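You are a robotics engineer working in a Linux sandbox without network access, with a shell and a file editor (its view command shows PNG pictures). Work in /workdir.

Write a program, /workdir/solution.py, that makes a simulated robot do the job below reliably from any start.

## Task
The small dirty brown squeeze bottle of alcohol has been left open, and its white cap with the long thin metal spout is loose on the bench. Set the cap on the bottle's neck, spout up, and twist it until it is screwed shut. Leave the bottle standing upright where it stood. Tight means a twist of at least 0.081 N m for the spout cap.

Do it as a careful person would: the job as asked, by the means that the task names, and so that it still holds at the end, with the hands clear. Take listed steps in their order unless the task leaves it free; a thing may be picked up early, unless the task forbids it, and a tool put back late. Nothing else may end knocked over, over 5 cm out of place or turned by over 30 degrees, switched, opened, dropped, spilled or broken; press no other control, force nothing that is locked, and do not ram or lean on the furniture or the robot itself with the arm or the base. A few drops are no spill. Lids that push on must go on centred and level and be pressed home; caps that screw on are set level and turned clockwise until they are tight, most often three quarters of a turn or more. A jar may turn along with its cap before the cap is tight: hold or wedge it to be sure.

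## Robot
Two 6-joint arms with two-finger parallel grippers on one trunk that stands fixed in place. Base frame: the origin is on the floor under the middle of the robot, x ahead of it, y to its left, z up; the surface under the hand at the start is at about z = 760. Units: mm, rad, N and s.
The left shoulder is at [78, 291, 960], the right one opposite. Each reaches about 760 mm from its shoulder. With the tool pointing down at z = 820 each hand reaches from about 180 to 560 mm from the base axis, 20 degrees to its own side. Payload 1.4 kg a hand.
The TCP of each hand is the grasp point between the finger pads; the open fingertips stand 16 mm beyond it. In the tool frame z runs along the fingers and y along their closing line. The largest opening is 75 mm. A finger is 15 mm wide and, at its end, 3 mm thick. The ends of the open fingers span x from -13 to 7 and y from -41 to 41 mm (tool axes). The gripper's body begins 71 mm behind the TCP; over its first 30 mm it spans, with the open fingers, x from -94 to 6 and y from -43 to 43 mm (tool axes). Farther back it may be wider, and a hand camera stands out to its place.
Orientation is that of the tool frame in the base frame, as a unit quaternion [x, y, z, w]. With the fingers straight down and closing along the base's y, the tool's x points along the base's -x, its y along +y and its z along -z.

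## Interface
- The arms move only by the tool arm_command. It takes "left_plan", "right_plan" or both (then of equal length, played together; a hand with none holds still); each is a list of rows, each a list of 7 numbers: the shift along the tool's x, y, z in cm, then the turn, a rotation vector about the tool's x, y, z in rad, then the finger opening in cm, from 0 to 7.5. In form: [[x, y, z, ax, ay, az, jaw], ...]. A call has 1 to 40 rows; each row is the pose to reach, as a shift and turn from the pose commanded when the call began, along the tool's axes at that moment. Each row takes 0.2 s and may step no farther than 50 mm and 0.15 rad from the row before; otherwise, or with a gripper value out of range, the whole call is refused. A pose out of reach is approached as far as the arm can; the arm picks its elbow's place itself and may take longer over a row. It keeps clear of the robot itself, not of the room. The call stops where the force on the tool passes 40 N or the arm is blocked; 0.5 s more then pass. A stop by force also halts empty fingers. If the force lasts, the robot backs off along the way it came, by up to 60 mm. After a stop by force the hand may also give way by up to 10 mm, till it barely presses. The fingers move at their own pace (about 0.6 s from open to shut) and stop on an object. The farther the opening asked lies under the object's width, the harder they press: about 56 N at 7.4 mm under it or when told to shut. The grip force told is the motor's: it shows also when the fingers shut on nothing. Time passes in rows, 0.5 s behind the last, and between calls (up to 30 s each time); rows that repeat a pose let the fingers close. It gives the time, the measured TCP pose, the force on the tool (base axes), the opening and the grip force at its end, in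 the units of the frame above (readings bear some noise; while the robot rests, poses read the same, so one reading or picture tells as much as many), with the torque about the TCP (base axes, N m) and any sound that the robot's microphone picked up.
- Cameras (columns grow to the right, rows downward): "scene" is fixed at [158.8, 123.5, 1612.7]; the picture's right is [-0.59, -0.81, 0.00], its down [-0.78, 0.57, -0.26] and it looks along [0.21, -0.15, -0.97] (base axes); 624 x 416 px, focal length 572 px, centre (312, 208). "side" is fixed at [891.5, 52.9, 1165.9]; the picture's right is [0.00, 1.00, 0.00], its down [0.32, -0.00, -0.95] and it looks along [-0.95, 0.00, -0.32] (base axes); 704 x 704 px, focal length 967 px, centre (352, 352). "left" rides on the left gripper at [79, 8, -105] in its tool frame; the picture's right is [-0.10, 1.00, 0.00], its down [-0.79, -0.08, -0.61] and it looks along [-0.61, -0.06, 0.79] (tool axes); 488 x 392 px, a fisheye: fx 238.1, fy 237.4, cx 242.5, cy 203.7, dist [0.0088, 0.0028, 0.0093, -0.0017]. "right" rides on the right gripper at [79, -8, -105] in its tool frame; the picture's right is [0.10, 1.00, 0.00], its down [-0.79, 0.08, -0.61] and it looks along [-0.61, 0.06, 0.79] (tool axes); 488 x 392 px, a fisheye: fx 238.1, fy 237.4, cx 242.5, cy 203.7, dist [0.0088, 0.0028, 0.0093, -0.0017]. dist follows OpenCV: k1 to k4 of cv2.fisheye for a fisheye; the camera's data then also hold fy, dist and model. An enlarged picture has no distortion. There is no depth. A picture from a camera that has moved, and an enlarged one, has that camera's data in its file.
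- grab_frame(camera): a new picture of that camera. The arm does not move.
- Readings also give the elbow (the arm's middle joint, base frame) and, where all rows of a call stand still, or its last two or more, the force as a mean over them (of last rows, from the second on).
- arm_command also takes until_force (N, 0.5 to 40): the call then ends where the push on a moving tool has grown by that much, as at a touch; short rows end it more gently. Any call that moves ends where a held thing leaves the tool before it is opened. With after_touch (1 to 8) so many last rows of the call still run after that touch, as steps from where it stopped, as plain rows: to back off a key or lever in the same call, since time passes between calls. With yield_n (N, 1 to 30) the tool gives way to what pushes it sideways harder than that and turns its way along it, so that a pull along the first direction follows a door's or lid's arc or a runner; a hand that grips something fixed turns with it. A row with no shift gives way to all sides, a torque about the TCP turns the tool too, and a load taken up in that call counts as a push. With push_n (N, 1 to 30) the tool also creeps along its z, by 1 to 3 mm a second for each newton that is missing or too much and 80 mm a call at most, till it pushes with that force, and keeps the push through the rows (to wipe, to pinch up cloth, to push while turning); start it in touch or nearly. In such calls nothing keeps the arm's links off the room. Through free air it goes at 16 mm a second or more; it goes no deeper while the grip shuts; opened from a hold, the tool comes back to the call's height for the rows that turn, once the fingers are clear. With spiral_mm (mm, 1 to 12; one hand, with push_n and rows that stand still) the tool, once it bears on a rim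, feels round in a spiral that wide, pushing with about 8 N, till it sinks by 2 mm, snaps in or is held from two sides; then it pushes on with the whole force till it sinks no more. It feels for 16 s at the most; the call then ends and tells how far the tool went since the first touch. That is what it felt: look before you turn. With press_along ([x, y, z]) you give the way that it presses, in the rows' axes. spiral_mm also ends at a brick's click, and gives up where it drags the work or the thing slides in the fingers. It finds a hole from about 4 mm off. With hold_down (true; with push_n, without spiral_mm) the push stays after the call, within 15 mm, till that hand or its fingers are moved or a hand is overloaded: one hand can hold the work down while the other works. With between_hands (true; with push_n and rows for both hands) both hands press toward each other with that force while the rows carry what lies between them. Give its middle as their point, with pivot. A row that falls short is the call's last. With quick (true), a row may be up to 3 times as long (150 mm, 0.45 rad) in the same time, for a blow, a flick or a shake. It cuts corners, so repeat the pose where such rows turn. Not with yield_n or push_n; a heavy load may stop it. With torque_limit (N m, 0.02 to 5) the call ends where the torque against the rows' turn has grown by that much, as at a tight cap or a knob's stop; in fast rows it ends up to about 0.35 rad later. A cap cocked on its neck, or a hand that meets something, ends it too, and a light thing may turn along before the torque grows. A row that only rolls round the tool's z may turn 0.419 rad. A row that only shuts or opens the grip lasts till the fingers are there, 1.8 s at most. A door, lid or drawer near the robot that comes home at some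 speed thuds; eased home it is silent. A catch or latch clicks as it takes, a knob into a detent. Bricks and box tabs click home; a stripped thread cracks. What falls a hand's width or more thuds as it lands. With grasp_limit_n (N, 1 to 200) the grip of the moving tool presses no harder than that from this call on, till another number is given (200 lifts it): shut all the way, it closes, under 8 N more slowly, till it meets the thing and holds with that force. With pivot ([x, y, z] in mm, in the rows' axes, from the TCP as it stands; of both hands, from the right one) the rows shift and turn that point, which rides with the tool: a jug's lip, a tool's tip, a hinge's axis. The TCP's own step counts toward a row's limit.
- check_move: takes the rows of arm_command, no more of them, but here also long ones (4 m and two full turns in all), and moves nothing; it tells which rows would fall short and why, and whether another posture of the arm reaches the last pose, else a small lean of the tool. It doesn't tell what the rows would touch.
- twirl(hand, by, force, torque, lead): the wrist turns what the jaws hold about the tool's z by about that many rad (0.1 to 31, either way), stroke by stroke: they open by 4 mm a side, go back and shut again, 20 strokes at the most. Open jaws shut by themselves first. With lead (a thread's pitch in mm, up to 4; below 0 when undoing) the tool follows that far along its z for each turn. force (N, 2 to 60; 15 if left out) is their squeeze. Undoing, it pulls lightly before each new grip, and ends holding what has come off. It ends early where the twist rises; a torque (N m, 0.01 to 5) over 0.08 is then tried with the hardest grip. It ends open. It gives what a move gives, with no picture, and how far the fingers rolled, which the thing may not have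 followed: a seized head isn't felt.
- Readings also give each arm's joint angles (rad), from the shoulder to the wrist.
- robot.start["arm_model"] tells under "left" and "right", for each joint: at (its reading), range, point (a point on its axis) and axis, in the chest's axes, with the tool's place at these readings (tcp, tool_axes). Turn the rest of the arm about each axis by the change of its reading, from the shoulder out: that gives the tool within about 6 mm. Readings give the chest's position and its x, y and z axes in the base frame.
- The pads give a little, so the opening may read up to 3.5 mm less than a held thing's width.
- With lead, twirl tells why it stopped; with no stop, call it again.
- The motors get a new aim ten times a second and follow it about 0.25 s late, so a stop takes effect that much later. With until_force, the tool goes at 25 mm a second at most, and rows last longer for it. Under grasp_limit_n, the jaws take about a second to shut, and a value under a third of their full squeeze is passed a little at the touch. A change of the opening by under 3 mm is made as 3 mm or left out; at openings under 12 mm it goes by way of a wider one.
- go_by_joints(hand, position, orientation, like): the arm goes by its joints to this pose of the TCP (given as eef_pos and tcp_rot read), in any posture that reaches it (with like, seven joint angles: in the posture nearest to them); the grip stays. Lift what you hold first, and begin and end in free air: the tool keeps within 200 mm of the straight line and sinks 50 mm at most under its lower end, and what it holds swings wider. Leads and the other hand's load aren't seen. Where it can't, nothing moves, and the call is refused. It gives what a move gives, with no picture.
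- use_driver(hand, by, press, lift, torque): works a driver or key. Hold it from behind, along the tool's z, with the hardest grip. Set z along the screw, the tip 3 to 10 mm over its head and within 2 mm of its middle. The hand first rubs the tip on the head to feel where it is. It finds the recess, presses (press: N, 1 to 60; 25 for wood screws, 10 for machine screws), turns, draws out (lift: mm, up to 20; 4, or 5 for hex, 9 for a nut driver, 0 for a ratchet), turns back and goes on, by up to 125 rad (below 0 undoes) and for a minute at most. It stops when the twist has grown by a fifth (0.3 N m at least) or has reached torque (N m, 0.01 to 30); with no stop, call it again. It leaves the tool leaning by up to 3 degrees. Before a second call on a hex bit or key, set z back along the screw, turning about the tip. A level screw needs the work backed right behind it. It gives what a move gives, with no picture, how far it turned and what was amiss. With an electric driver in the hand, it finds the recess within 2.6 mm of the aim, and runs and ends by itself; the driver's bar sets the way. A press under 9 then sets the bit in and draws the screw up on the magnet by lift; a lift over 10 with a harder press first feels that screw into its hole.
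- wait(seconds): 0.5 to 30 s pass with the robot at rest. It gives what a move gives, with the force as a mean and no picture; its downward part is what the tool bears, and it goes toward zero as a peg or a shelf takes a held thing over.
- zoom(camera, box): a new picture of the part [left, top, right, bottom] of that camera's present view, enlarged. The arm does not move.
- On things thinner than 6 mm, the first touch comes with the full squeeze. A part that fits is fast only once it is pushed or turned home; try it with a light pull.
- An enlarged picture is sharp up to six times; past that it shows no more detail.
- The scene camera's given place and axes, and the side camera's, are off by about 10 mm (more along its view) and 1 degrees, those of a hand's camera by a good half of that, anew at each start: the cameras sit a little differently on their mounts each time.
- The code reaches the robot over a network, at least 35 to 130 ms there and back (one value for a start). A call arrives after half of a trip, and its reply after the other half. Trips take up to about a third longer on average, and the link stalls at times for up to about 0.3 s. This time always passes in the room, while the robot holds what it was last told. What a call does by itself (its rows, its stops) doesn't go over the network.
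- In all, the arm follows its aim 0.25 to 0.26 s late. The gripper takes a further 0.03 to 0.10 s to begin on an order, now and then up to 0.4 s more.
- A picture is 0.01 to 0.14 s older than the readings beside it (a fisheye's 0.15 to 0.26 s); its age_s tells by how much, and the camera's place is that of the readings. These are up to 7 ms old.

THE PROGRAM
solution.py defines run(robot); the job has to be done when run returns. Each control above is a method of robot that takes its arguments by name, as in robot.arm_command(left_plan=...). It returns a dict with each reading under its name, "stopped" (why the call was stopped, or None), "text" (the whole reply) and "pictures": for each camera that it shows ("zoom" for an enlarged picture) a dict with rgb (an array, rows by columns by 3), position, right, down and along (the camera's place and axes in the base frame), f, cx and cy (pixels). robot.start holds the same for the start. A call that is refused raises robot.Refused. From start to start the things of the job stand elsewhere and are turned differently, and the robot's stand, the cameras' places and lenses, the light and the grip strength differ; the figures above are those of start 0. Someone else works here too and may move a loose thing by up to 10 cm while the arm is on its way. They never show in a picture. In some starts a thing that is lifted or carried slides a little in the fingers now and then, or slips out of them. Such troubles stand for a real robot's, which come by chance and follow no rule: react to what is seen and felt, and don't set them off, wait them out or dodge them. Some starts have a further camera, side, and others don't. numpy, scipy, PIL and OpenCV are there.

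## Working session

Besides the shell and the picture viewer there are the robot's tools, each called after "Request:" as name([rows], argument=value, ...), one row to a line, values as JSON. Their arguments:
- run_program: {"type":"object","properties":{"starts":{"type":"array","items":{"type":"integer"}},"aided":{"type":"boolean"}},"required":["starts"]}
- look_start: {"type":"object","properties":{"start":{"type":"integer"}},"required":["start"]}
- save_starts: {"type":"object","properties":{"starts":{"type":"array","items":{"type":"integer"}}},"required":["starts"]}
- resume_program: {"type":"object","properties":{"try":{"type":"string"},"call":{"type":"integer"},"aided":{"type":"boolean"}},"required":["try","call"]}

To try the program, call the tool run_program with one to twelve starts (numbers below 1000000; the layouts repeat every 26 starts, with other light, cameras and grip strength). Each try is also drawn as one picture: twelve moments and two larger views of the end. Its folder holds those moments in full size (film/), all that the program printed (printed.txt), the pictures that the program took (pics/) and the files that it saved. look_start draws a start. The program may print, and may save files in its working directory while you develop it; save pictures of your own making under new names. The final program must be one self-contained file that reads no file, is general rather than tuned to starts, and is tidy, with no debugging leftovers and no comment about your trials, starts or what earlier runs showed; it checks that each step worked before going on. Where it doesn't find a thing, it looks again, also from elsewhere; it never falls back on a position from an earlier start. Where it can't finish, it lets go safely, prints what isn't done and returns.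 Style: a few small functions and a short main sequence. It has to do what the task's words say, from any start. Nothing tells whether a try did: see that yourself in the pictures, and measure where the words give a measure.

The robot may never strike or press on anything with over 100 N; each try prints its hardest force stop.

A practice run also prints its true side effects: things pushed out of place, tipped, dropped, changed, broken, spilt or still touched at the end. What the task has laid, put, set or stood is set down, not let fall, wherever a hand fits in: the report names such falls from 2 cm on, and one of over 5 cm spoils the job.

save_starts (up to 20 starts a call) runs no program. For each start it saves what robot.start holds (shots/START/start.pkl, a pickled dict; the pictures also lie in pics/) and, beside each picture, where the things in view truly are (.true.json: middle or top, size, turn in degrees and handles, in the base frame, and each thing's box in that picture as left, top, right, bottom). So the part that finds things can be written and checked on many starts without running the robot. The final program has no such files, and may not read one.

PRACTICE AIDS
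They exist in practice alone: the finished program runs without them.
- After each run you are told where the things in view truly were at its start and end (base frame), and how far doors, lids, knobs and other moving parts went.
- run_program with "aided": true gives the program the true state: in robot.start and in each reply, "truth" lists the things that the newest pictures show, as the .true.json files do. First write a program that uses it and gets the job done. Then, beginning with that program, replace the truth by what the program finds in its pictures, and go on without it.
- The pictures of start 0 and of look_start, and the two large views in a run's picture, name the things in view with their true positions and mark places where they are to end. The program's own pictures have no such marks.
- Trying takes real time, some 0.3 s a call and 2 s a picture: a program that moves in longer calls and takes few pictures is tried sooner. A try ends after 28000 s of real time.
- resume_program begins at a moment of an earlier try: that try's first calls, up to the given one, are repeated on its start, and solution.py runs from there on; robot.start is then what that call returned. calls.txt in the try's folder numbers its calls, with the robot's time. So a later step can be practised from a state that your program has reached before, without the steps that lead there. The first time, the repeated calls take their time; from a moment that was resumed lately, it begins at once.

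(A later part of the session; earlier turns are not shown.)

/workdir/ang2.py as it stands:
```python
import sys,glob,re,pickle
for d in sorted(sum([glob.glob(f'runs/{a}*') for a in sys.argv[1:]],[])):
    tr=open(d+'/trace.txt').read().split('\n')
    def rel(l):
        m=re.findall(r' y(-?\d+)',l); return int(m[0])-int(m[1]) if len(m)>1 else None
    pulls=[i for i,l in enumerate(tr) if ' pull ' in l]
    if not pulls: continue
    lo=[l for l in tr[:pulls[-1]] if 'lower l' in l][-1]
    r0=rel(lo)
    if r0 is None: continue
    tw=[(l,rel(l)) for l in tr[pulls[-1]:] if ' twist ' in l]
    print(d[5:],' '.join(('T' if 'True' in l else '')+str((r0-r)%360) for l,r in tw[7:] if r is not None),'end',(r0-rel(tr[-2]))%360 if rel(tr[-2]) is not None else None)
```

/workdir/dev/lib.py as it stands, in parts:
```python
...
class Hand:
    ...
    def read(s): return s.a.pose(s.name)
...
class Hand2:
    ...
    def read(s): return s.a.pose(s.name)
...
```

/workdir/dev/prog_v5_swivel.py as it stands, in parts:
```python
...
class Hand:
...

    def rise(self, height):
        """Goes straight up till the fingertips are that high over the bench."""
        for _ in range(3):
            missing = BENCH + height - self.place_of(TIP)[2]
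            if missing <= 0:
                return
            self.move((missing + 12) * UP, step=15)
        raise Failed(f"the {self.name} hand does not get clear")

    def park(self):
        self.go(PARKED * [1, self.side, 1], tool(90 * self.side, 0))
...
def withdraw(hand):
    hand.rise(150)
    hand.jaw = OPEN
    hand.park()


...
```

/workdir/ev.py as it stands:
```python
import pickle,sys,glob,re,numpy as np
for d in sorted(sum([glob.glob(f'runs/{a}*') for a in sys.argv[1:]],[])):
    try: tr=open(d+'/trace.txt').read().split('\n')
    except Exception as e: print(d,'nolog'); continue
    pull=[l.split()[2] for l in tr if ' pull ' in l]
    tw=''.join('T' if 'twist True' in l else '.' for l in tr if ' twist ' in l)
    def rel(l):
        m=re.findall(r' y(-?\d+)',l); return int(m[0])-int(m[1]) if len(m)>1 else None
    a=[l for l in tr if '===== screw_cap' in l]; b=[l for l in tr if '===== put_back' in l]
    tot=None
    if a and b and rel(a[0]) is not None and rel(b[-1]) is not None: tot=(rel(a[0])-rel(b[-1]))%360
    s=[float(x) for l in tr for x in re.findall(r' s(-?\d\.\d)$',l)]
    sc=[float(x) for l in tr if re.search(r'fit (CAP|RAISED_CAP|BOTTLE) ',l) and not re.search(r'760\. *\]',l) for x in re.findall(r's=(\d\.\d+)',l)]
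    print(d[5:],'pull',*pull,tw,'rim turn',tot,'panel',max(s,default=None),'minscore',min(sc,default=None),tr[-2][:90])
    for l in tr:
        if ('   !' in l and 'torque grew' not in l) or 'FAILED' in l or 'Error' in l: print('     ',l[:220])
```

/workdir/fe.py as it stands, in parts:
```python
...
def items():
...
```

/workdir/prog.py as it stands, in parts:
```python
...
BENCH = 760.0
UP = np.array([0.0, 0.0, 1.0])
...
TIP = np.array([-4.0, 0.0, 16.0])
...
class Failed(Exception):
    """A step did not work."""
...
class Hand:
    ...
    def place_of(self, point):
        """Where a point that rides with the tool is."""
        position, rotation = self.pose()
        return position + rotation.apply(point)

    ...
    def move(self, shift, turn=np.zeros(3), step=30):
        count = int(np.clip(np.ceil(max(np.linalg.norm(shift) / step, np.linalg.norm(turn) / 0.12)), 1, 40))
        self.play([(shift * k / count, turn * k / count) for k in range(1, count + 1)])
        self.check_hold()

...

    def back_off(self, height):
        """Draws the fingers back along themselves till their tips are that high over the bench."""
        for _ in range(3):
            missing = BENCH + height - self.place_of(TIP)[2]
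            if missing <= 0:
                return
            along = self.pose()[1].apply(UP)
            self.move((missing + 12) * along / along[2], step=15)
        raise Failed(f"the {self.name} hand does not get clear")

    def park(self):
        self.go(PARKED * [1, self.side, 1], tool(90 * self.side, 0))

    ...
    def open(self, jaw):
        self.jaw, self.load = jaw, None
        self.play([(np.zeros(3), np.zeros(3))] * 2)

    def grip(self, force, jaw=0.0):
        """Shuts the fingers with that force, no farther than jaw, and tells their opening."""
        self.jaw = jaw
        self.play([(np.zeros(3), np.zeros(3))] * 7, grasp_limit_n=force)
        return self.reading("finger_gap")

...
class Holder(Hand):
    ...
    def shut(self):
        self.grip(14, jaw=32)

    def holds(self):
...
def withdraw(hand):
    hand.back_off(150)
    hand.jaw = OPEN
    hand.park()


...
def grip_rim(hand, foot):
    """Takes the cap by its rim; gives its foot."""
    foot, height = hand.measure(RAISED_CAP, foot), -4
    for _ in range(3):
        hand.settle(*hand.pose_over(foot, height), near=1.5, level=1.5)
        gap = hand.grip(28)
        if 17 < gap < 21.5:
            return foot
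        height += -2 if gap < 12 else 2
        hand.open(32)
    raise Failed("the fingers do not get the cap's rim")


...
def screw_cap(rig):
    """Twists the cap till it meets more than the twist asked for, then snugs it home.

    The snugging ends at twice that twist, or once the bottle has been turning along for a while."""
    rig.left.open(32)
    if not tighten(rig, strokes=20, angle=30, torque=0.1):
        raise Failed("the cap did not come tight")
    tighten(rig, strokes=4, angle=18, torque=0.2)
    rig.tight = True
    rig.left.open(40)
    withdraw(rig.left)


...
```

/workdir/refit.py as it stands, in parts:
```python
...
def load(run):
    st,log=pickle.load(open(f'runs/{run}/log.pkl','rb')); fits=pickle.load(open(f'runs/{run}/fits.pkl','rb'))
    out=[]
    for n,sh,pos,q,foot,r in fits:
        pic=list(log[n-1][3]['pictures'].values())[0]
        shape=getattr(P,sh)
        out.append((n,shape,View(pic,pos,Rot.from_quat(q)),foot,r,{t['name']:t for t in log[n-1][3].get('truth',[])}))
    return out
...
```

```bash
cd /workdir && python3 ev.py 031 | cut -c1-200 | awk '/^031/{n=0} n++<6'; python3 ang2.py 031; python3 sd.py 031 | cut -c1-200; python3 - <<'E'
import pickle
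for s in (29,4):
    st,log=pickle.load(open(f'runs/031_start{s}/log.pkl','rb'))
    n=0
    for i,(nm,t,k,r,_) in enumerate(log):
        if 'out of reach' in r['text']:
            print(s,i+1,[l for l in r['text'].split('\n') if 'out of reach' in l],r['right_eef_pos'],r['right_joint angles']); n+=1
            if n>2: break
E
```

```text
031_start14 pull 2.1 ........TT..TT rim turn 239 panel 2.2 minscore 0.48 [257] end | cap 434,-57,844 y169 t0 bot 434,-57,760 y173 t0 s-0.0 real 424
      [197]    ! ['stopped in row 6 (right hand): the held thing left the tool; the commanded pose is now the measured one'] | cap 394,63,848 y178 t0 bot 394,63,764 y-178 t0
031_start29 pull 2.7 .T.......T.TT.... rim turn 241 panel 2.2 minscore 0.49 [455] end | cap 467,-67,844 y151 t0 bot 467,-67,760 y175 t0 s-0.0 real 673
      [289]    ! ['right hand out of reach, approached as far as the arm can: row 11 (row 11: joint 4 at its end (1 is at the shoulder); short by 6.0'] | cap 463,-66,844 y139 t0 bot 463,-66,760 y163 t
      [290]    ! ['right hand out of reach, approached as far as the arm can: row 1 (row 1: joint 4 at its end (1 is at the shoulder); short by 8.0 m'] | cap 463,-66,844 y139 t0 bot 463,-66,760 y163 t
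      [291]    ! ['right hand out of reach, approached as far as the arm can: row 1 (row 1: joint 4 at its end (1 is at the shoulder); short by 9.0 m'] | cap 463,-66,844 y139 t0 bot 463,-66,760 y163 t
      [291] FAILED the right hand does not get clear | cap 463,-66,844 y139 t0 bot 463,-66,760 y163 t0 s-0.0
      [295]    ! ['right hand out of reach, approached as far as the arm can: row 1 (row 1: joint 4 at its end (1 is at the shoulder); short by 9.0 m'] | cap 463,-66,844 y139 t0 bot 463,-66,760 y163 t
031_start33 pull 1.9 ........TT.TT rim turn 240 panel -0.0 minscore 0.53 [245] end | cap 509,-193,844 y155 t0 bot 509,-193,760 y70 t0 s-0.0 real 436
031_start35 pull 2.5 ........T..T.... rim turn 239 panel 2.4 minscore 0.47 [267] end | cap 444,-100,844 y167 t0 bot 444,-100,760 y173 t0 s-0.0 real 457
      [176]    ! ['stopped in row 4 (right hand): the held thing left the tool; the commanded pose is now the measured one'] | cap 391,71,849 y-164 t0 bot 392,71,765 y-164 t1 s2.3
      [184]    ! ['stopped in row 3 (right hand): the held thing left the tool; the commanded pose is now the measured one'] | cap 392,72,850 y-167 t1 bot 392,72,766 y-165 t1 s2.3
      [198]    ! ['stopped in row 4 (right hand): the held thing left the tool; the commanded pose is now the measured one'] | cap 392,74,853 y-172 t1 bot 393,75,768 y-167 t1 s2.3
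      [205]    ! ['stopped in row 4 (right hand): the held thing left the tool; the commanded pose is now the measured one'] | cap 392,75,854 y-174 t2 bot 394,76,769 y-168 t2 s2.4
      [213]    ! ['stopped in row 3 (right hand): the held thing left the tool; the commanded pose is now the measured one'] | cap 392,76,855 y-175 t2 bot 394,77,770 y-169 t2 s2.3
031_start36 pull 1.5 .........TT.... rim turn 241 panel 2.3 minscore 0.49 [245] end | cap 460,-122,844 y155 t0 bot 460,-122,760 y-20 t0 s-0.0 real 463
031_start38 pull 1.6 .........TT.... rim turn 241 panel 2.3 minscore 0.49 [251] end | cap 415,23,844 y148 t0 bot 415,23,760 y-162 t0 s-0.0 real 436
031_start4 pull 2.2 .........TT.... rim turn 242 panel 2.2 minscore 0.51 [435] end | cap 515,-34,844 y161 t0 bot 515,-34,760 y-9 t0 s-0.0 real 622
      [245]    ! ['right hand out of reach, approached as far as the arm can: row 9 (row 9: joint 4 at its end (1 is at the shoulder); short by 6.0 m'] | cap 522,-31,844 y152 t0 bot 522,-31,760 y-18 t
      [246]    ! ['right hand out of reach, approached as far as the arm can: row 1 (row 1: joint 4 at its end (1 is at the shoulder); short by 8.0 m'] | cap 522,-31,844 y152 t0 bot 522,-31,760 y-18 t
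      [247]    ! ['right hand out of reach, approached as far as the arm can: row 1 (row 1: joint 4 at its end (1 is at the shoulder); short by 8.0 m'] | cap 522,-31,844 y152 t0 bot 522,-31,760 y-18 t
      [247] FAILED the right hand does not get clear | cap 522,-31,844 y152 t0 bot 522,-31,760 y-18 t0 s-0.0
      [251]    ! ['right hand out of reach, approached as far as the arm can: row 1 (row 1: joint 4 at its end (1 is at the shoulder); short by 8.0 m'] | cap 522,-31,844 y152 t0 bot 522,-31,760 y-18 t
031_start41 pull 1.7 ........TT.... rim turn 241 panel 2.4 minscore 0.48 [247] end | cap 463,-202,844 y140 t0 bot 463,-202,760 y161 t0 s-0.0 real 453
031_start44 pull 1.7 .........TT.TT rim turn 241 panel 2.2 minscore 0.49 [254] end | cap 498,-224,844 y154 t0 bot 498,-224,760 y-34 t0 s-0.0 real 464
031_start49 pull 1.9 .........TTTT rim turn 245 panel 0.8 minscore 0.48 [252] end | cap 445,-126,844 y171 t0 bot 445,-126,760 y-40 t0 s-0.0 real 444
031_start63 pull 2.2 .........TT.... rim turn 238 panel 2.1 minscore 0.49 [256] end | cap 442,-56,844 y167 t0 bot 442,-56,760 y176 t0 s-0.0 real 444
031_start9 pull 2.0 ....................TTT.... rim turn 267 panel 2.5 minscore 0.5 [437] end | cap 447,-103,844 y154 t0 bot 447,-103,760 y163 t0 s-0.0 real 673
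      [76]    ! ['stopped in row 5 (right hand): the held thing left the tool; the commanded pose is now the measured one'] | cap 371,152,773 y114 t3 bot 384,63,760 y-160 t0 s2.5
      [111]    ! ['stopped in row 1 (right hand): the held thing left the tool; the commanded pose is now the measured one'] | cap 385,64,847 y97 t1 bot 385,64,760 y-160 t0 s2.5
      [120]    ! ['stopped in row 3 (right hand): the held thing left the tool; the commanded pose is now the measured one'] | cap 385,66,848 y91 t1 bot 385,64,760 y-161 t1 s2.5
      [127]    ! ['stopped in row 3 (right hand): the held thing left the tool; the commanded pose is now the measured one'] | cap 384,67,849 y88 t2 bot 386,66,761 y-161 t2 s2.5
      [135]    ! ['stopped in row 3 (right hand): the held thing left the tool; the commanded pose is now the measured one'] | cap 384,68,850 y83 t2 bot 386,66,762 y-161 t2 s2.4
031_start14 T260 T263 271 270 T270 T270 end 270
031_start29 246 T260 270 T269 T270 272 271 272 271 end 271
031_start33 T260 T262 271 T270 T270 end 270
031_start35 T258 262 264 T265 267 268 268 268 end 268
031_start36 257 T260 T264 271 271 271 271 end 271
031_start38 255 T263 T265 271 271 271 271 end 270
031_start4 255 T263 T270 271 270 270 271 end 270
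031_start41 T258 T262 271 271 270 270 end 270
031_start44 258 T260 T263 270 T270 T270 end 270
031_start49 255 T261 T263 T270 T270 end 270
031_start63 253 T261 T263 268 268 268 268 end 268
031_start9 68 97 126 133 136 138 166 170 200 202 232 258 T268 T268 T269 271 271 272 272 end 270
start14 77 n 13 e [-0.   0.8 11.2] strain [ -6.6  -9.5 -24.7] jump [-1.6 -1.2 -3.5] | 396,49,760 t2 y-165 | 388,55,760 t3 y-165 | 390,53,760 t0 y-164
start14 227 n 5 e [-0.1 -0.2 -1.1] strain [-1.2 -0.2 -4. ] jump [-0.7 -0.2 -1.8] | 397,66,765 t1 y-178 | 396,65,760 t1 y-178 | 398,66,760 t0 y-176
start14 252 n 11 e [-0.3  0.5 -1.1] strain [ -2.8  -0.2 -11.7] jump [0.3 0.6 1.9] | 427,-52,769 t1 y168 | 431,-56,760 t0 y168 | 434,-57,760 t0 y173
start29 77 n 13 e [-0.1 -0.  17.8] strain [ -1.9 -10.3 -24.7] jump [-2.5 -1.5 -7.4] | 409,83,760 t1 y-143 | 404,76,760 t3 y-143 | 407,77,760 t0 y-146
start29 255 n 6 e [ 0.3  0.3 -1. ] strain [ 0.7  0.4 -5.9] jump [-3.1 -1.1 -2.1] | 410,95,766 t4 y160 | 411,95,759 t4 y160 | 418,91,760 t0 y176
start29 286 n 14 e [-1.5 -0.  -2. ] strain [ -2.2   0.5 -14.8] jump [-0.5 -0.4  2.3] | 459,-63,772 t2 y157 | 460,-63,760 t2 y157 | 463,-66,760 t0 y163
start29 338 n 11 e [ 0.4  0.6 -0.5] strain [ -7.2  -0.9 -12.6] jump [1.5 0.8 3.8] | 466,-66,768 t1 y161 | 463,-63,760 t2 y161 | 467,-65,760 t0 y167
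start29 384 n 6 e [ 1.4 -0.6 -1.3] strain [-6.1  1.1 -7.4] jump [-1.7 -0.6  0.9] | 461,-66,762 t2 y166 | 464,-65,760 t1 y166 | 464,-67,760 t0 y169
start29 444 n 11 e [-0.8 -0.4 -1.1] strain [ -5.2   1.2 -17.1] jump [ 1.2 -0.1  3.4] | 459,-67,764 t2 y169 | 463,-66,760 t0 y168 | 467,-67,760 t0 y175
start33 62 n 5 e [1.4 1.4 1.2] strain [-1.1 -1.4 -7.4] jump [ 1.1 -0.3  0.8] | 420,47,763 t2 y104 | 418,56,760 t1 y104 | 418,56,760 t0 y104
start33 209 n 3 e [ 0.8 -0.2 -0.3] strain [-1.1  0.4 -4.4] jump [ 0.5  0.1 -0.1] | 426,61,761 t1 y103 | 427,62,760 t2 y103 | 428,63,760 t0 y103
start33 240 n 14 e [0.8 1.2 1.3] strain [ -5.1  -0.3 -14.5] jump [-1.3 -0.1  1.7] | 505,-185,772 t2 y70 | 510,-195,760 t4 y70 | 509,-193,760 t0 y70
start35 72 n 8 e [-0.   0.7 -0.6] strain [-1.  -3.6 -6.9] jump [-0.4  1.5  1. ] | 394,56,769 t0 y-161 | 389,63,760 t0 y-161 | 391,65,760 t0 y-160
start35 235 n 7 e [ 0.1  0.7 -0. ] strain [ 1.5  0.1 -2.4] jump [1.4 0.5 0.2] | 394,79,771 t2 y-169 | 395,79,760 t2 y-169 | 398,81,760 t0 y-168
start35 262 n 12 e [ 0.5  0.9 -0.9] strain [ -3.   -0.3 -13.4] jump [-0.8  0.4  2.6] | 441,-94,770 t1 y170 | 443,-99,760 t1 y170 | 444,-100,760 t0 y173
start36 63 n 6 e [1.6 1.2 0.7] strain [-1.  -2.2 -4.7] jump [ 0.7 -0.6  0.5] | 394,41,767 t1 y9 | 394,50,760 t1 y10 | 392,49,760 t0 y12
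start36 212 n 3 e [ 0.9  0.3 -0.6] strain [-1.7  0.8 -5.8] jump [ 0.6 -0.5 -0.4] | 396,55,760 t2 y-9 | 397,56,760 t2 y-9 | 395,57,760 t0 y-1
start36 240 n 12 e [ 0.6  1.3 -1.1] strain [ -4.6  -0.5 -12.6] jump [1.8 1.1 3.8] | 459,-118,770 t1 y-28 | 462,-126,760 t2 y-28 | 460,-122,760 t0 y-20
start38 72 n 13 e [-0.3  0.6 20.6] strain [ -1.5  -7.6 -23.7] jump [-5.3 -1.6 -5.5] | 391,62,760 t3 y-121 | 381,63,760 t3 y-121 | 382,64,760 t0 y-125
start38 220 n 3 e [ 0.3  1.9 -1. ] strain [-1.  -1.8 -5.6] jump [-0.2  0.  -0.4] | 381,76,760 t2 y-156 | 381,76,760 t1 y-156 | 383,77,760 t0 y-154
start38 246 n 14 e [-0.2  1.3 -0.5] strain [ -5.2  -2.3 -19.5] jump [-0.5 -0.2  1.3] | 411,25,768 t0 y-162 | 414,23,760 t1 y-162 | 415,23,760 t0 y-162
start4 66 n 13 e [-0.5  0.9 -1. ] strain [ -2.4  -4.6 -15.9] jump [-0.2  0.4  1.3] | 411,71,770 t0 y18 | 410,74,760 t2 y18 | 406,73,760 t0 y19
start4 218 n 3 e [-0.5 -0.  -1.8] strain [ 1.8  0.7 -3.5] jump [ 0.1 -0.2 -0.3] | 410,82,762 t2 y-10 | 410,83,760 t2 y-10 | 408,84,760 t0 y-3
start4 242 n 10 e [ 2.6  1.1 -0.5] strain [-3.4 -1.4 -7.2] jump [ 0.6  0.5 -0.3] | 517,-30,773 t0 y-21 | 523,-33,760 t0 y-21 | 522,-31,760 t0 y-18
start4 314 n 15 e [ 0.5  0.5 -0.6] strain [ -5.3  -1.3 -19.5] jump [ 2.1 -0.1  5.1] | 523,-32,769 t1 y-20 | 524,-34,760 t1 y-20 | 523,-29,760 t0 y-18
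start4 373 n 10 e [-0.5  0.5 -1.5] strain [ -1.8  -1.2 -12.2] jump [-1.1 -0.6 -0.6] | 525,-30,769 t0 y-20 | 523,-33,761 t1 y-20 | 519,-32,760 t0 y-14
start4 424 n 9 e [ 0.1 -0.2 -0.5] strain [ -3.3  -1.8 -17.5] jump [-1.1  0.5  2.1] | 517,-33,760 t1 y-15 | 521,-34,760 t0 y-15 | 515,-34,760 t0 y-9
start41 70 n 13 e [0.6 0.6 7.2] strain [ -6.3  -8.4 -25.2] jump [-1.2 -1.6 -4.7] | 397,44,760 t2 y-150 | 385,52,760 t3 y-149 | 388,51,760 t0 y-147
start41 208 n 3 e [ 1.1  0.8 -1.2] strain [-1.5 -0.6 -5.1] jump [ 0.1 -0.4 -0.1] | 390,59,760 t3 y-176 | 391,59,760 t3 y-176 | 396,57,760 t0 y-171
start41 242 n 11 e [ 1.8 -0.4 -1.5] strain [ -2.4   2.  -11.1] jump [0.7 0.5 1.2] | 452,-195,769 t3 y159 | 462,-202,760 t3 y159 | 463,-202,760 t0 y161
start44 66 n 9 e [1.6 1.4 2. ] strain [-2.4 -2.7 -8.4] jump [-1.1  1.1  0.1] | 422,50,769 t2 y-10 | 419,57,760 t3 y-10 | 415,60,760 t0 y6
start44 218 n 3 e [-0.   0.5 -0.5] strain [-0.1 -0.8 -6. ] jump [ 0.8  1.  -0.1] | 419,70,760 t1 y-10 | 419,70,760 t2 y-10 | 417,74,760 t0 y0
start44 249 n 11 e [2.3 0.5 0.7] strain [-5.6  0.7 -8. ] jump [-1.9  0.3  0. ] | 495,-220,773 t3 y-39 | 502,-226,760 t2 y-39 | 498,-224,760 t0 y-34
start49 71 n 13 e [-0.7 -0.1  8.4] strain [ -3.5 -12.1 -25. ] jump [-1.9 -1.5 -7.8] | 420,48,760 t0 y-29 | 414,49,760 t3 y-28 | 412,50,760 t0 y-23
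start49 218 n 3 e [ 0.7 -0.2 -1.6] strain [-0.9 -0.5 -4.1] jump [0.4 0.5 0.2] | 415,58,762 t2 y-32 | 415,58,760 t2 y-32 | 415,58,760 t0 y-27
start49 247 n 13 e [ 1.2  0.9 10.8] strain [-11.3  -3.4 -24.3] jump [-1.7 -0.2  0.7] | 445,-126,760 t2 y-51 | 450,-129,760 t6 y-51 | 445,-126,760 t0 y-40
start63 70 n 13 e [0.4 1.2 9.7] strain [ -6.7 -10.8 -24.8] jump [-1.1  0.5  1.6] | 418,52,760 t1 y-168 | 415,56,759 t4 y-168 | 417,54,760 t0 y-166
start63 226 n 3 e [ 0.1  0.4 -1.3] strain [ 0.1 -0.9 -4.9] jump [0.3 1.3 0.2] | 417,63,760 t2 y178 | 417,63,760 t2 y178 | 420,63,760 t0 y-177
start63 251 n 12 e [-0.4  0.9 -0.1] strain [ -0.3  -1.8 -15.9] jump [-0.3  0.3  1.4] | 439,-51,767 t1 y171 | 441,-56,760 t2 y171 | 442,-56,760 t0 y176
start9 70 n 8 e [-1.   1.7 -0.3] strain [ 2.  -3.8 -7.9] jump [0.5 1.6 0.5] | 388,56,768 t0 y-159 | 385,62,760 t1 y-159 | 387,64,760 t0 y-159
start9 284 n 16 e [ 2.4  0.3 -0.6] strain [ -4.    0.4 -10.4] jump [-1.8 -0.4  0.4] | 442,-96,780 t13 y162 | 445,-99,759 t13 y162 | 450,-111,760 t0 y167
start9 337 n 13 e [-0.3  0.2 10. ] strain [ -3.2 -11.4 -24.8] jump [-1.7 -1.  -2.9] | 390,59,760 t1 y-166 | 385,61,759 t5 y-164 | 388,60,760 t0 y-166
start9 405 n 3 e [-0.5  0.3 -0.6] strain [ 0.9  0.  -4.5] jump [ 0.2  0.5 -0.5] | 390,68,761 t1 y177 | 389,68,760 t1 y177 | 391,67,760 t0 y-180
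start9 432 n 12 e [-0.4  0.8 -0.3] strain [ -3.1  -0.7 -13.9] jump [0.6 0.4 3.7] | 443,-97,770 t0 y157 | 443,-100,760 t1 y157 | 447,-103,760 t0 y163
29 289 ['right hand out of reach, approached as far as the arm can: row 11 (row 11: joint 4 at its end (1 is at the shoulder); short by 6.0 mm and 0.0 rad)'] [501.9, -186.4, 912.6] [-0.08, 1.037, 0.0, 0.92, 1.538, 0.771, 1.311]
29 290 ['right hand out of reach, approached as far as the arm can: row 1 (row 1: joint 4 at its end (1 is at the shoulder); short by 8.0 mm and 0.0 rad)'] [502.5, -188.4, 914.8] [-0.086, 1.03, 0.0, 0.922, 1.536, 0.771, 1.307]
29 291 ['right hand out of reach, approached as far as the arm can: row 1 (row 1: joint 4 at its end (1 is at the shoulder); short by 9.0 mm and 0.0 rad)'] [501.0, -191.8, 918.1] [-0.093, 1.007, 0.0, 0.944, 1.527, 0.775, 1.306]
4 245 ['right hand out of reach, approached as far as the arm can: row 9 (row 9: joint 4 at its end (1 is at the shoulder); short by 6.0 mm and 0.0 rad)'] [547.0, -130.9, 880.3] [0.03, 1.318, 0.0, 0.497, 1.518, 0.709, 1.395]
4 246 ['right hand out of reach, approached as far as the arm can: row 1 (row 1: joint 4 at its end (1 is at the shoulder); short by 8.0 mm and 0.0 rad)'] [547.8, -136.1, 887.4] [0.021, 1.316, 0.0, 0.471, 1.546, 0.709, 1.381]
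4 247 ['right hand out of reach, approached as far as the arm can: row 1 (row 1: joint 4 at its end (1 is at the shoulder); short by 8.0 mm and 0.0 rad)'] [546.3, -141.3, 896.5] [0.009, 1.265, 0.0, 0.536, 1.527, 0.709, 1.377]
```

```bash
cd /workdir && ls runs/031_start9 && python3 - <<'E'
import pickle,glob,collections,numpy as np
stat=collections.defaultdict(lambda:[0,0])
for d in sorted(glob.glob('runs/02[5-8]*')+glob.glob('runs/03[01]*')):
    if not glob.glob(d+'/log.pkl'): continue
    st,log=pickle.load(open(d+'/log.pkl','rb')); R=dict(st)
    for i,(n,t,k,r,_) in enumerate(log):
        g0,f0=R['right_finger_gap'],R['right_grip_force']; R.update(r)
        if n=='arm_command' and 'torque_limit' in k:
            left='held thing' in (r['stopped'] or '') and 'right' in r['stopped']
            stat[round(g0,1)][0]+=1; stat[round(g0,1)][1]+=left
print({k:tuple(v) for k,v in sorted(stat.items())})
mx=[]
for d in sorted(glob.glob('runs/0*')):
    if not glob.glob(d+'/log.pkl'): continue
    try: st,log=pickle.load(open(d+'/log.pkl','rb'))
    except Exception: continue
    m=0
    for e in log:
        r=e[3] if len(e)>3 and isinstance(e[3],dict) else {}
        for t in r.get('truth',[]):
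            if t['name']=='bottle side': m=max(m,t['now'])
    if m>2.7: mx.append((d,m))
print(mx)
E
```

```text
calls.txt
film
film.png
fits.pkl
log.pkl
pics
printed.txt
solution.py
trace.txt
{31.9: (2, 0), 32.2: (76, 30), 32.3: (16, 0), 32.5: (37, 1), 32.6: (1, 1), 32.7: (15, 0), 32.8: (31, 0), 32.9: (36, 0), 33.0: (7, 0), 33.1: (82, 0), 33.2: (40, 0), 33.3: (47, 0), 33.4: (35, 0), 33.5: (9, 0), 33.6: (21, 0), 33.7: (37, 0), 33.8: (52, 0), 33.9: (40, 0), 34.0: (28, 0), 34.2: (22, 0), 34.4: (1, 0)}
[('runs/019_start3', 3.2), ('runs/019_start4', 3.5), ('runs/020_start10', 3.5), ('runs/020_start11', 3.2), ('runs/020_start14', 3.1), ('runs/020_start15', 3.0), ('runs/020_start9', 3.0)]
```

```bash
cd /workdir && python3 - <<'E'
import pickle,glob,collections,numpy as np
for d in sorted(glob.glob('runs/0*')):
    if not glob.glob(d+'/log.pkl'): continue
    try: st,log=pickle.load(open(d+'/log.pkl','rb'))
    except Exception: continue
    last=None; out=[]; m=0
    for i,e in enumerate(log):
        r=e[3] if len(e)>3 and isinstance(e[3],dict) else {}
        now=[t['now'] for t in r.get('truth',[]) if t['name']=='bottle side']
        if now: m=max(m,now[0])
        if 'click' in r.get('text',''):
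            k=e[2]
            out.append(f"{i+1}: {last}->{now} g{r.get('right_finger_gap')} {'shut' if 'grasp_limit_n' in k else 'move'} {[l for l in r['text'].split(chr(10)) if 'click' in l][0][:60]}")
        if now: last=now[0]
    if out or m>2.7: print(d,m,out[:3],len(out))
E
grep -n "jaw=\|grip(" runs/019_start4/solution.py runs/020_start10/solution.py | head -20; cat notes.py | head -30
```

```text
runs/015_start1 1.1 ['266: 1.1->[] g31.0 shut heard: click'] 1
runs/019_start3 3.2 ['57: -0.0->[3.2] g31.4 shut heard: click'] 1
runs/019_start4 3.5 ['55: -0.0->[3.4] g31.1 shut heard: click'] 1
runs/020_start10 3.5 ['52: -0.0->[3.0] g31.6 shut heard: click'] 1
runs/020_start11 3.2 ['49: -0.0->[3.1] g31.6 shut heard: click'] 1
runs/020_start14 3.1 ['48: -0.0->[3.0] g31.6 shut heard: click', '50: -0.0->[3.1] g31.4 move heard: click'] 2
runs/020_start15 3.0 ['57: -0.0->[3.0] g31.6 shut heard: click'] 1
runs/020_start9 3.0 [] 0
runs/028_start14 2.2 ['82: 2.1->[1.7] g32.8 move heard: click'] 1
runs/019_start4/solution.py:335:    def open(self, jaw=OPEN):
runs/019_start4/solution.py:339:    def grip(self, force):
runs/019_start4/solution.py:411:            if 1.5 < hand.grip(30) < 6:
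runs/019_start4/solution.py:427:            if 27 < hand.grip(14) < 37:
runs/019_start4/solution.py:472:        if not 17 < hand.grip(22) < 21.5:
runs/020_start10/solution.py:335:    def open(self, jaw=OPEN):
runs/020_start10/solution.py:339:    def grip(self, force):
runs/020_start10/solution.py:411:            if 1.5 < hand.grip(30) < 6:
runs/020_start10/solution.py:427:            if 27 < hand.grip(14) < 37:
runs/020_start10/solution.py:472:        if not 17 < hand.grip(28) < 21.5:
import pickle,sys
st,log=pickle.load(open(sys.argv[1]+'/log.pkl','rb'))
for i,(n,t,k,r,_) in enumerate(log):
    if n not in('zoom','grab_frame'):
        L=[l for l in r['text'].split('\n') if not any(l.startswith(x) for x in ('clock','left_','right_','chest','left joints','right joints'))]
        if L: print(i+1,n,t,L)
```

```bash
cd /workdir && awk '/===== screw_cap/{p=1} p' runs/031_start63/trace.txt | grep -E "twist|grip l|=====" | cut -c1-150 | tail -22; cat dev/exp_tq.py | head -60
```

```text
[150] grip l 18.5 25.9 | cap 416,60,846 y-52 t2 bot 418,58,760 y-167 t2
[151] twist False tip [-3.4  1.1 -2.4] Tz 0.07 | cap 416,60,846 y-81 t2 bot 418,59,760 y-167 t2
[157] grip l 18.2 26.1 | cap 416,60,846 y-81 t2 bot 418,58,760 y-167 t2
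[158] twist False tip [-1.8  1.1 -2.3] Tz 0.06 | cap 417,61,846 y-110 t2 bot 418,59,761 y-167 t2
[164] grip l 18.2 25.3 | cap 416,60,845 y-111 t2 bot 418,58,760 y-167 t2
[165] twist False tip [-3.3  0.4 -3.4] Tz 0.04 | cap 416,61,846 y-140 t2 bot 418,59,761 y-167 t2
[170] grip l 18.8 25.5 | cap 416,61,845 y-137 t2 bot 418,58,760 y-167 t2
[171] twist False tip [-2.4  0.2 -3.8] Tz 0.09 | cap 417,60,846 y-161 t1 bot 417,59,761 y-167 t1
[177] grip l 18.5 26.6 | cap 416,59,845 y-160 t1 bot 417,59,760 y-167 t1
[178] twist True tip [-1.8  1.3 -2.9] Tz 0.04 | cap 416,61,846 y-172 t1 bot 417,60,762 y-170 t1
[185] grip l 18.2 26.2 | cap 416,61,845 y-172 t1 bot 417,60,760 y-170 t1
[186] twist True tip [-0.5  0.6 -3.2] Tz -0.01 | cap 416,61,846 y-175 t1 bot 417,61,761 y-171 t1
[192] grip l 18.2 24.3 | cap 416,61,845 y-175 t1 bot 417,61,760 y-171 t1
[193] twist False tip [-2.   0.9 -2.2] Tz 0.21 | cap 417,64,847 y169 t1 bot 417,63,762 y178 t1
[201] grip l 18.5 26.8 | cap 416,64,846 y170 t1 bot 417,63,761 y179 t1
[202] twist False tip [-1.1  1.5 -0.6] Tz 0.13 | cap 416,65,847 y169 t1 bot 418,64,763 y178 t2
[209] grip l 18.5 24.3 | cap 415,65,846 y170 t2 bot 418,63,761 y179 t2
[210] twist False tip [-1.7  1.6 -2.2] Tz 0.19 | cap 415,65,847 y169 t2 bot 417,64,763 y178 t2
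[216] grip l 18.5 24.4 | cap 415,65,845 y170 t3 bot 417,63,760 y179 t3
[217] twist False tip [-0.5  1.7 -3.3] Tz 0.16 | cap 415,65,846 y169 t2 bot 417,63,761 y178 t2
[222] ===== take_anew | cap 415,64,845 y169 t2 bot 417,63,760 y178 t2
[234] ===== put_back | cap 419,64,844 y173 t0 bot 420,64,760 y-179 t0 s2.1

np.set_printoptions(precision=2,suppress=True,linewidth=200)
def run(robot):
    class H(Capper):
        def __init__(s,rig,dp,dq):
            s.rig,s.name,s.side,s.jaw,s.load=rig,'left',1,0.0,None
            s.offset,s.twist=np.array(dp),Rot.from_rotvec(np.radians(dq))
    class G: pass
    rig=G(); rig.robot=robot; rig.readings=robot.start
    if robot.start['right_grip_force']>11: h=H(rig,[-1.4,-10.3,-6],[-0.2,-1.5,2.]); foot=np.array([385.1,56.7,837.])
    else: h=H(rig,[-1.5,8.6,0],[-0.2,0.6,-0.3]); foot=np.array([413,80.3,846.9])
    def tr():
        T={t['name']:t for t in rig.readings.get('truth',[])}
        c,b=T['spout cap'],T['alcohol squeeze bottle']
        return f"cap {c['yaw']} z{c['foot_top_z'][0]} bot {b['yaw']} z{b['foot_top_z'][0]} rel {(c['yaw']-b['yaw'])%360}"
    print(tr())
    rig.readings=robot.arm_command(right_plan=[[0]*7]*7,grasp_limit_n=45)
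    for L in (0.03,0.03,0.03,0.05,0.05,0.05,0.07,0.07,0.07,0.09,0.09,0.09,0.12,0.12,0.15,0.15,0.2,0.2,0.25,0.3):
        q0=h.pose()[1]
        h.twist_about(foot,-20,40,sink=3,torque_limit=L)
        print(L,(rig.readings['stopped'] or '-')[8:44],'hand %.1f'%np.degrees((h.pose()[1]*q0.inv()).as_rotvec()[2]),tr(),'Tz',rig.readings['left_torque'][2],rig.readings['right_torque'][2],[l for l in rig.readings['text'].split('\n') if 'sound' in l or 'crack' in l or 'heard' in l])
        h.open(32); h.go(*h.pose_over(foot,-4)); h.settle(*h.pose_over(foot,-4),near=1.5,level=1.5); h.grip(50)
```

```bash
cd /workdir && ls -d runs/* | tr '\n' ' ' | fold -w 200; echo; for d in runs/029* runs/02[4-7]*; do if grep -q "^0.03" $d/printed.txt 2>/dev/null; then echo $d; cut -c1-170 $d/printed.txt; fi; done
```

```text
runs/003_start7 runs/004_start7 runs/005_start0 runs/006_start7 runs/007_start22 runs/008_start22 runs/009_start22 runs/010_start22 runs/011_start1 runs/012_start1 runs/013_start1 runs/014_start1 runs
/015_start1 runs/016_start1 runs/017_start1 runs/018_start2 runs/019_start2 runs/019_start3 runs/019_start4 runs/020_start10 runs/020_start11 runs/020_start12 runs/020_start13 runs/020_start14 runs/02
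0_start15 runs/020_start16 runs/020_start18 runs/020_start5 runs/020_start6 runs/020_start8 runs/020_start9 runs/021_start15 runs/022_start13 runs/022_start14 runs/022_start5 runs/022_start9 runs/023_
start17 runs/023_start19 runs/023_start20 runs/023_start21 runs/023_start23 runs/023_start24 runs/023_start25 runs/023_start26 runs/023_start27 runs/023_start28 runs/023_start29 runs/023_start30 runs/
024_start26 runs/025_start30 runs/026_start17 runs/027_start19 runs/027_start21 runs/027_start26 runs/027_start27 runs/027_start29 runs/027_start31 runs/027_start32 runs/027_start33 runs/027_start34 r
uns/027_start35 runs/027_start36 runs/027_start37 runs/028_start14 runs/028_start19 runs/028_start29 runs/028_start33 runs/028_start35 runs/028_start36 runs/028_start38 runs/028_start39 runs/028_start
40 runs/028_start41 runs/028_start42 runs/028_start9 runs/030_start14 runs/030_start29 runs/030_start35 runs/030_start36 runs/030_start38 runs/030_start4 runs/030_start41 runs/030_start47 runs/030_sta
rt51 runs/030_start63 runs/030_start67 runs/030_start9 runs/031_start14 runs/031_start29 runs/031_start33 runs/031_start35 runs/031_start36 runs/031_start38 runs/031_start4 runs/031_start41 runs/031_s
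tart44 runs/031_start49 runs/031_start63 runs/031_start9 
runs/025_start30
cap -135.0 z845.0 bot 14.0 z760.0 rel 211.0
0.03 stopped in row 40 (left hand): the torque grew by  hand -18.6 cap -154.0 z846.0 bot 14.0 z761.0 rel 192.0 []
0.03 stopped in row 15 (left hand): the torque grew by  hand -5.6 cap -159.0 z848.0 bot 13.0 z763.0 rel 188.0 []
0.05 stopped in row 8 (left hand): the torque grew by t hand -2.5 cap -161.0 z849.0 bot 13.0 z765.0 rel 186.0 []
0.05 stopped in row 4 (left hand): the torque grew by t hand -0.6 cap -161.0 z850.0 bot 13.0 z765.0 rel 186.0 []
0.07 stopped in row 16 (left hand): the torque grew by  hand -6.2 cap -167.0 z850.0 bot 13.0 z765.0 rel 180.0 []
0.085 stopped in row 5 (left hand): the torque grew by t hand -0.9 cap -167.0 z851.0 bot 13.0 z766.0 rel 180.0 []
0.1 stopped in row 4 (left hand): the torque grew by t hand -0.3 cap -168.0 z850.0 bot 13.0 z765.0 rel 179.0 []
0.1 stopped in row 4 (left hand): the torque grew by t hand -0.5 cap -168.0 z851.0 bot 13.0 z766.0 rel 179.0 []
0.12 stopped in row 5 (left hand): the torque grew by t hand -0.8 cap -168.0 z851.0 bot 12.0 z767.0 rel 180.0 []
0.15 stopped in row 6 (right hand): the held thing left hand -1.1 cap -168.0 z851.0 bot 12.0 z766.0 rel 180.0 []
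0.18 stopped in row 25 (right hand): the held thing lef hand -10.1 cap -178.0 z853.0 bot 10.0 z768.0 rel 172.0 []
0.22 stopped in row 19 (right hand): the held thing lef hand -7.0 cap -179.0 z853.0 bot 9.0 z769.0 rel 172.0 []
runs/026_start17
cap -136.0 z845.0 bot 129.0 z760.0 rel 95.0
0.03  hand -19.4 cap -155.0 z846.0 bot 129.0 z761.0 rel 76.0 Tz 0.1 -0.06 []
0.03 in row 6 (left hand): the torque gre hand -1.2 cap -156.0 z845.0 bot 129.0 z761.0 rel 75.0 Tz -0.01 0.02 []
0.03 in row 5 (left hand): the torque gre hand -0.6 cap -156.0 z846.0 bot 129.0 z761.0 rel 75.0 Tz -0.01 0.0 []
0.05 in row 13 (left hand): the torque gr hand -5.1 cap -162.0 z846.0 bot 129.0 z761.0 rel 69.0 Tz 0.04 -0.05 []
0.05 in row 4 (left hand): the torque gre hand -0.3 cap -162.0 z846.0 bot 129.0 z761.0 rel 69.0 Tz 0.04 -0.01 []
0.05 in row 4 (left hand): the torque gre hand -0.5 cap -162.0 z846.0 bot 129.0 z761.0 rel 69.0 Tz 0.05 -0.08 []
0.07 in row 6 (left hand): the torque gre hand -0.7 cap -162.0 z846.0 bot 129.0 z761.0 rel 69.0 Tz 0.05 0.01 []
0.07 in row 18 (left hand): the torque gr hand -6.6 cap -169.0 z848.0 bot 129.0 z763.0 rel 62.0 Tz 0.08 -0.03 []
0.07 in row 4 (left hand): the torque gre hand -0.1 cap -170.0 z849.0 bot 129.0 z764.0 rel 61.0 Tz 0.0 0.0 []
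0.09 in row 3 (left hand): the torque gre hand -0.3 cap -170.0 z848.0 bot 129.0 z764.0 rel 61.0 Tz 0.08 -0.03 []
0.09 in row 4 (left hand): the torque gre hand -0.0 cap -170.0 z848.0 bot 129.0 z763.0 rel 61.0 Tz 0.02 -0.09 []
0.09 in row 4 (left hand): the torque gre hand -0.1 cap -171.0 z848.0 bot 129.0 z763.0 rel 60.0 Tz 0.01 -0.03 []
0.12 in row 4 (left hand): the torque gre hand -0.4 cap -171.0 z848.0 bot 129.0 z763.0 rel 60.0 Tz 0.07 -0.06 []
0.12 in row 5 (left hand): the torque gre hand -0.3 cap -171.0 z849.0 bot 129.0 z764.0 rel 60.0 Tz 0.06 -0.03 []
0.15 in row 5 (left hand): the torque gre hand -0.9 cap -172.0 z848.0 bot 129.0 z764.0 rel 59.0 Tz 0.07 -0.06 []
0.15 in row 5 (left hand): the torque gre hand -0.7 cap -172.0 z847.0 bot 129.0 z762.0 rel 59.0 Tz 0.04 0.0 []
0.2 in row 18 (left hand): the torque gr hand -6.0 cap -177.0 z848.0 bot 128.0 z764.0 rel 55.0 Tz 0.1 -0.1 []
0.2 in row 7 (left hand): the torque gre hand -0.7 cap -177.0 z848.0 bot 128.0 z763.0 rel 55.0 Tz 0.07 -0.07 []
0.25 in row 8 (left hand): the torque gre hand -1.0 cap -178.0 z848.0 bot 128.0 z764.0 rel 54.0 Tz 0.06 -0.09 []
0.3 in row 10 (left hand): the torque gr hand -2.2 cap -178.0 z848.0 bot 128.0 z764.0 rel 54.0 Tz 0.09 -0.1 []
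```

```bash
cd /workdir && cat > strokes.py <<'E'
import pickle,sys,glob,numpy as np
from scipy.spatial.transform import Rotation as Rot
for d in sorted(sum([glob.glob(f'runs/{a}') for a in sys.argv[1:]],[])):
    st,log=pickle.load(open(d+'/log.pkl','rb')); R=dict(st); out=[]; T0=None
    for i,(n,t,k,r,_) in enumerate(log):
        R0=dict(R); R.update(r)
        T={t['name']:t for t in r.get('truth',[])}
        if n=='arm_command' and 'torque_limit' in k:
            h=np.degrees((Rot.from_quat(R['left_tcp_rot'])*Rot.from_quat(R0['left_tcp_rot']).inv()).as_rotvec()[2])
            g=lambda T,n:T[n]['yaw'] if T and n in T else np.nan
            w=lambda a:(a+180)%360-180
            out.append(f"L{k['torque_limit']} h{h:.0f} c{w(g(T,'spout cap')-g(T0,'spout cap')):.0f} b{w(g(T,'alcohol squeeze bottle')-g(T0,'alcohol squeeze bottle')):.0f} Tl{R0['left_torque'][2]:.2f}>{R['left_torque'][2]:.2f} Tr{R0['right_torque'][2]:.2f}>{R['right_torque'][2]:.2f} g{R0['left_finger_gap']}>{R['left_finger_gap']}/{R['left_grip_force']} r{R['right_finger_gap']}/{R['right_grip_force']} {(r['stopped'] or '')[8:44]}")
        if T: T0=T
    print(d); print('\n'.join('   '+o for o in out[-8:]))
E
python3 strokes.py 031_start63 031_start38 031_start33 031_start4 028_start42
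```

```text
runs/028_start42
   L0.1 h-3 c-2 b-1 Tl0.00>-0.07 Tr-0.06>0.10 g18.8>18.5/23.7 r32.5/9.3 in row 3 (left hand): the torque gre
   L0.2 h-16 c-16 b-11 Tl-0.03>0.21 Tr-0.03>-0.22 g18.8>18.8/26.1 r33.3/8.3 
   L0.2 h-16 c-9 b-8 Tl-0.06>-0.01 Tr0.00>-0.04 g19.0>18.8/24.5 r33.6/11.3 in row 14 (left hand): the torque gr
   L0.2 h-16 c-2 b-1 Tl-0.01>0.31 Tr-0.04>-0.18 g18.5>17.9/27.5 r33.6/11.3 
   L0.2 h-17 c-1 b-1 Tl-0.01>0.28 Tr-0.05>-0.15 g19.6>18.5/26.3 r33.6/10.9 
   L0.2 h-16 c-2 b-1 Tl-0.08>0.23 Tr-0.02>-0.17 g18.5>17.9/27.7 r33.6/11.0 
   L0.2 h-16 c-1 b-1 Tl-0.01>0.26 Tr-0.06>-0.19 g18.5>17.9/26.8 r33.6/10.7 
   L0.2 h-17 c-1 b-1 Tl0.02>0.26 Tr-0.02>-0.20 g19.3>18.5/26.7 r33.6/10.9 
runs/031_start33
   L0.1 h-29 c-29 b0 Tl0.04>0.06 Tr0.01>-0.02 g18.7>18.7/25.4 r33.8/16.4 
   L0.1 h-29 c-30 b0 Tl-0.01>0.06 Tr-0.02>-0.01 g18.7>18.7/26.3 r33.8/16.1 
   L0.1 h-29 c-30 b0 Tl-0.05>0.08 Tr0.03>0.01 g18.3>18.3/24.1 r34.0/16.4 
   L0.1 h-28 c-22 b-1 Tl-0.02>-0.04 Tr0.00>0.08 g19.1>18.9/24.6 r33.8/17.1 in row 14 (left hand): the torque gr
   L0.1 h-2 c-2 b0 Tl-0.01>-0.05 Tr-0.04>0.07 g18.5>18.5/25.4 r33.8/15.5 in row 3 (left hand): the torque gre
   L0.2 h-16 c-8 b0 Tl-0.02>0.20 Tr0.00>-0.14 g18.3>18.5/25.6 r33.8/15.9 
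   L0.2 h-1 c0 b0 Tl0.01>0.00 Tr-0.02>0.04 g18.7>18.7/27.1 r33.8/16.6 in row 4 (left hand): the torque gre
   L0.2 h-1 c0 b-1 Tl-0.03>0.10 Tr-0.06>-0.03 g18.1>18.1/26.4 r33.8/16.6 in row 3 (left hand): the torque gre
runs/031_start38
   L0.1 h-29 c-29 b0 Tl-0.06>0.03 Tr0.00>-0.05 g18.2>18.2/26.9 r33.1/8.2 
   L0.1 h-29 c-29 b0 Tl0.01>0.17 Tr-0.01>-0.07 g18.2>18.2/24.5 r33.4/10.0 
   L0.1 h-9 c-9 b-1 Tl0.00>-0.02 Tr-0.04>0.00 g19.0>19.0/26.5 r33.1/8.0 in row 6 (left hand): the torque gre
   L0.1 h-2 c-2 b0 Tl-0.03>0.01 Tr0.01>0.07 g18.6>18.6/26.4 r33.1/8.0 in row 3 (left hand): the torque gre
   L0.2 h-17 c-16 b-10 Tl0.01>0.22 Tr0.02>-0.12 g18.6>18.6/26.6 r33.1/9.4 
   L0.2 h-17 c-9 b-8 Tl-0.05>0.13 Tr-0.01>-0.05 g18.2>17.9/25.0 r33.1/8.1 
   L0.2 h-16 c-3 b-3 Tl0.00>0.22 Tr0.01>-0.14 g18.6>17.9/28.1 r33.1/7.4 
   L0.2 h-17 c-14 b-13 Tl0.00>0.24 Tr-0.03>-0.09 g18.6>18.6/24.5 r33.1/6.7 
runs/031_start4
   L0.1 h-30 c-30 b0 Tl-0.04>0.05 Tr0.00>0.00 g18.2>18.2/26.1 r32.5/7.4 
   L0.1 h-29 c-29 b-2 Tl0.03>0.12 Tr-0.03>-0.08 g18.2>17.8/25.9 r32.5/6.7 
   L0.1 h-15 c-15 b-6 Tl0.07>-0.10 Tr-0.01>0.06 g18.5>18.5/26.5 r32.5/8.0 in row 9 (left hand): the torque gre
   L0.1 h-26 c-24 b-18 Tl0.01>-0.03 Tr0.01>0.06 g18.2>17.8/25.6 r33.2/10.8 in row 14 (left hand): the torque gr
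   L0.2 h-17 c-1 b0 Tl0.01>0.10 Tr0.00>-0.08 g18.5>18.2/27.0 r33.2/10.6 
   L0.2 h-17 c-1 b-1 Tl-0.02>0.06 Tr-0.03>-0.09 g18.5>18.2/27.3 r33.2/10.8 
   L0.2 h-17 c-1 b-1 Tl-0.03>0.12 Tr-0.04>-0.06 g18.5>18.2/23.9 r33.2/11.2 
   L0.2 h-17 c-1 b0 Tl-0.01>0.14 Tr-0.08>-0.11 g18.5>18.2/25.9 r33.2/10.7 
runs/031_start63
   L0.1 h-29 c-29 b0 Tl0.05>0.04 Tr-0.03>-0.02 g18.2>18.2/25.3 r32.7/8.1 
   L0.1 h-29 c-24 b0 Tl-0.03>0.09 Tr0.02>-0.04 g18.8>18.8/25.8 r32.3/8.2 
   L0.1 h-12 c-12 b-3 Tl-0.07>0.04 Tr-0.01>-0.01 g18.5>18.5/26.4 r32.3/7.5 in row 7 (left hand): the torque gre
   L0.1 h-3 c-3 b-1 Tl0.03>-0.01 Tr-0.05>0.07 g18.2>18.2/26.5 r32.7/9.2 in row 3 (left hand): the torque gre
   L0.2 h-17 c-16 b-11 Tl-0.01>0.21 Tr0.02>-0.10 g18.2>18.2/24.2 r32.7/7.7 
   L0.2 h-17 c-1 b-1 Tl-0.04>0.13 Tr-0.06>-0.10 g18.5>17.8/25.9 r32.7/8.5 
   L0.2 h-17 c-1 b-1 Tl0.01>0.19 Tr-0.05>-0.12 g18.5>17.8/26.1 r32.7/8.4 
   L0.2 h-17 c-1 b-1 Tl-0.06>0.16 Tr-0.04>-0.12 g18.5>17.8/23.7 r32.7/8.4 
```

```bash
cd /workdir && cp prog.py dev/prog_v6.py && python3 - <<'E'
s=open('prog.py').read()
def rep(a,b,n=1):
    global s
    assert s.count(a)==n,(a,s.count(a))
    s=s.replace(a,b)
def cut(a,b,new):
    global s
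    i=s.index(a); j=s.index(b,i); s=s[:i]+new+s[j:]
cut('    def back_off(self','    def park(','''    def rise(self, height):
        """Goes straight up till the fingertips are that high over the bench."""
        for _ in range(3):
            missing = BENCH + height - self.place_of(TIP)[2]
            if missing <= 0:
                return
            self.move((missing + 12) * UP, step=15)
        raise Failed(f"the {self.name} hand does not get clear")

''')
rep('hand.back_off(150)','hand.rise(150)')
rep('''        self.grip(14, jaw=32)
''','''        if self.grip(14, jaw=32) < 32.6:
            self.grip(10, jaw=28)
''')
rep('''        gap = hand.grip(28)
        if 17 < gap < 21.5:''','''        gap = hand.grip(42)
        if 16 < gap < 21.5:''')
rep('strokes=4, angle=18','strokes=6, angle=18')
rep('strokes=20, angle=30','strokes=25, angle=30')
open('prog.py','w').write(s)
E
cat prog.py dev/wrap.py > solution.py && python3 -c "import solution"
```

```text
(no output)
```

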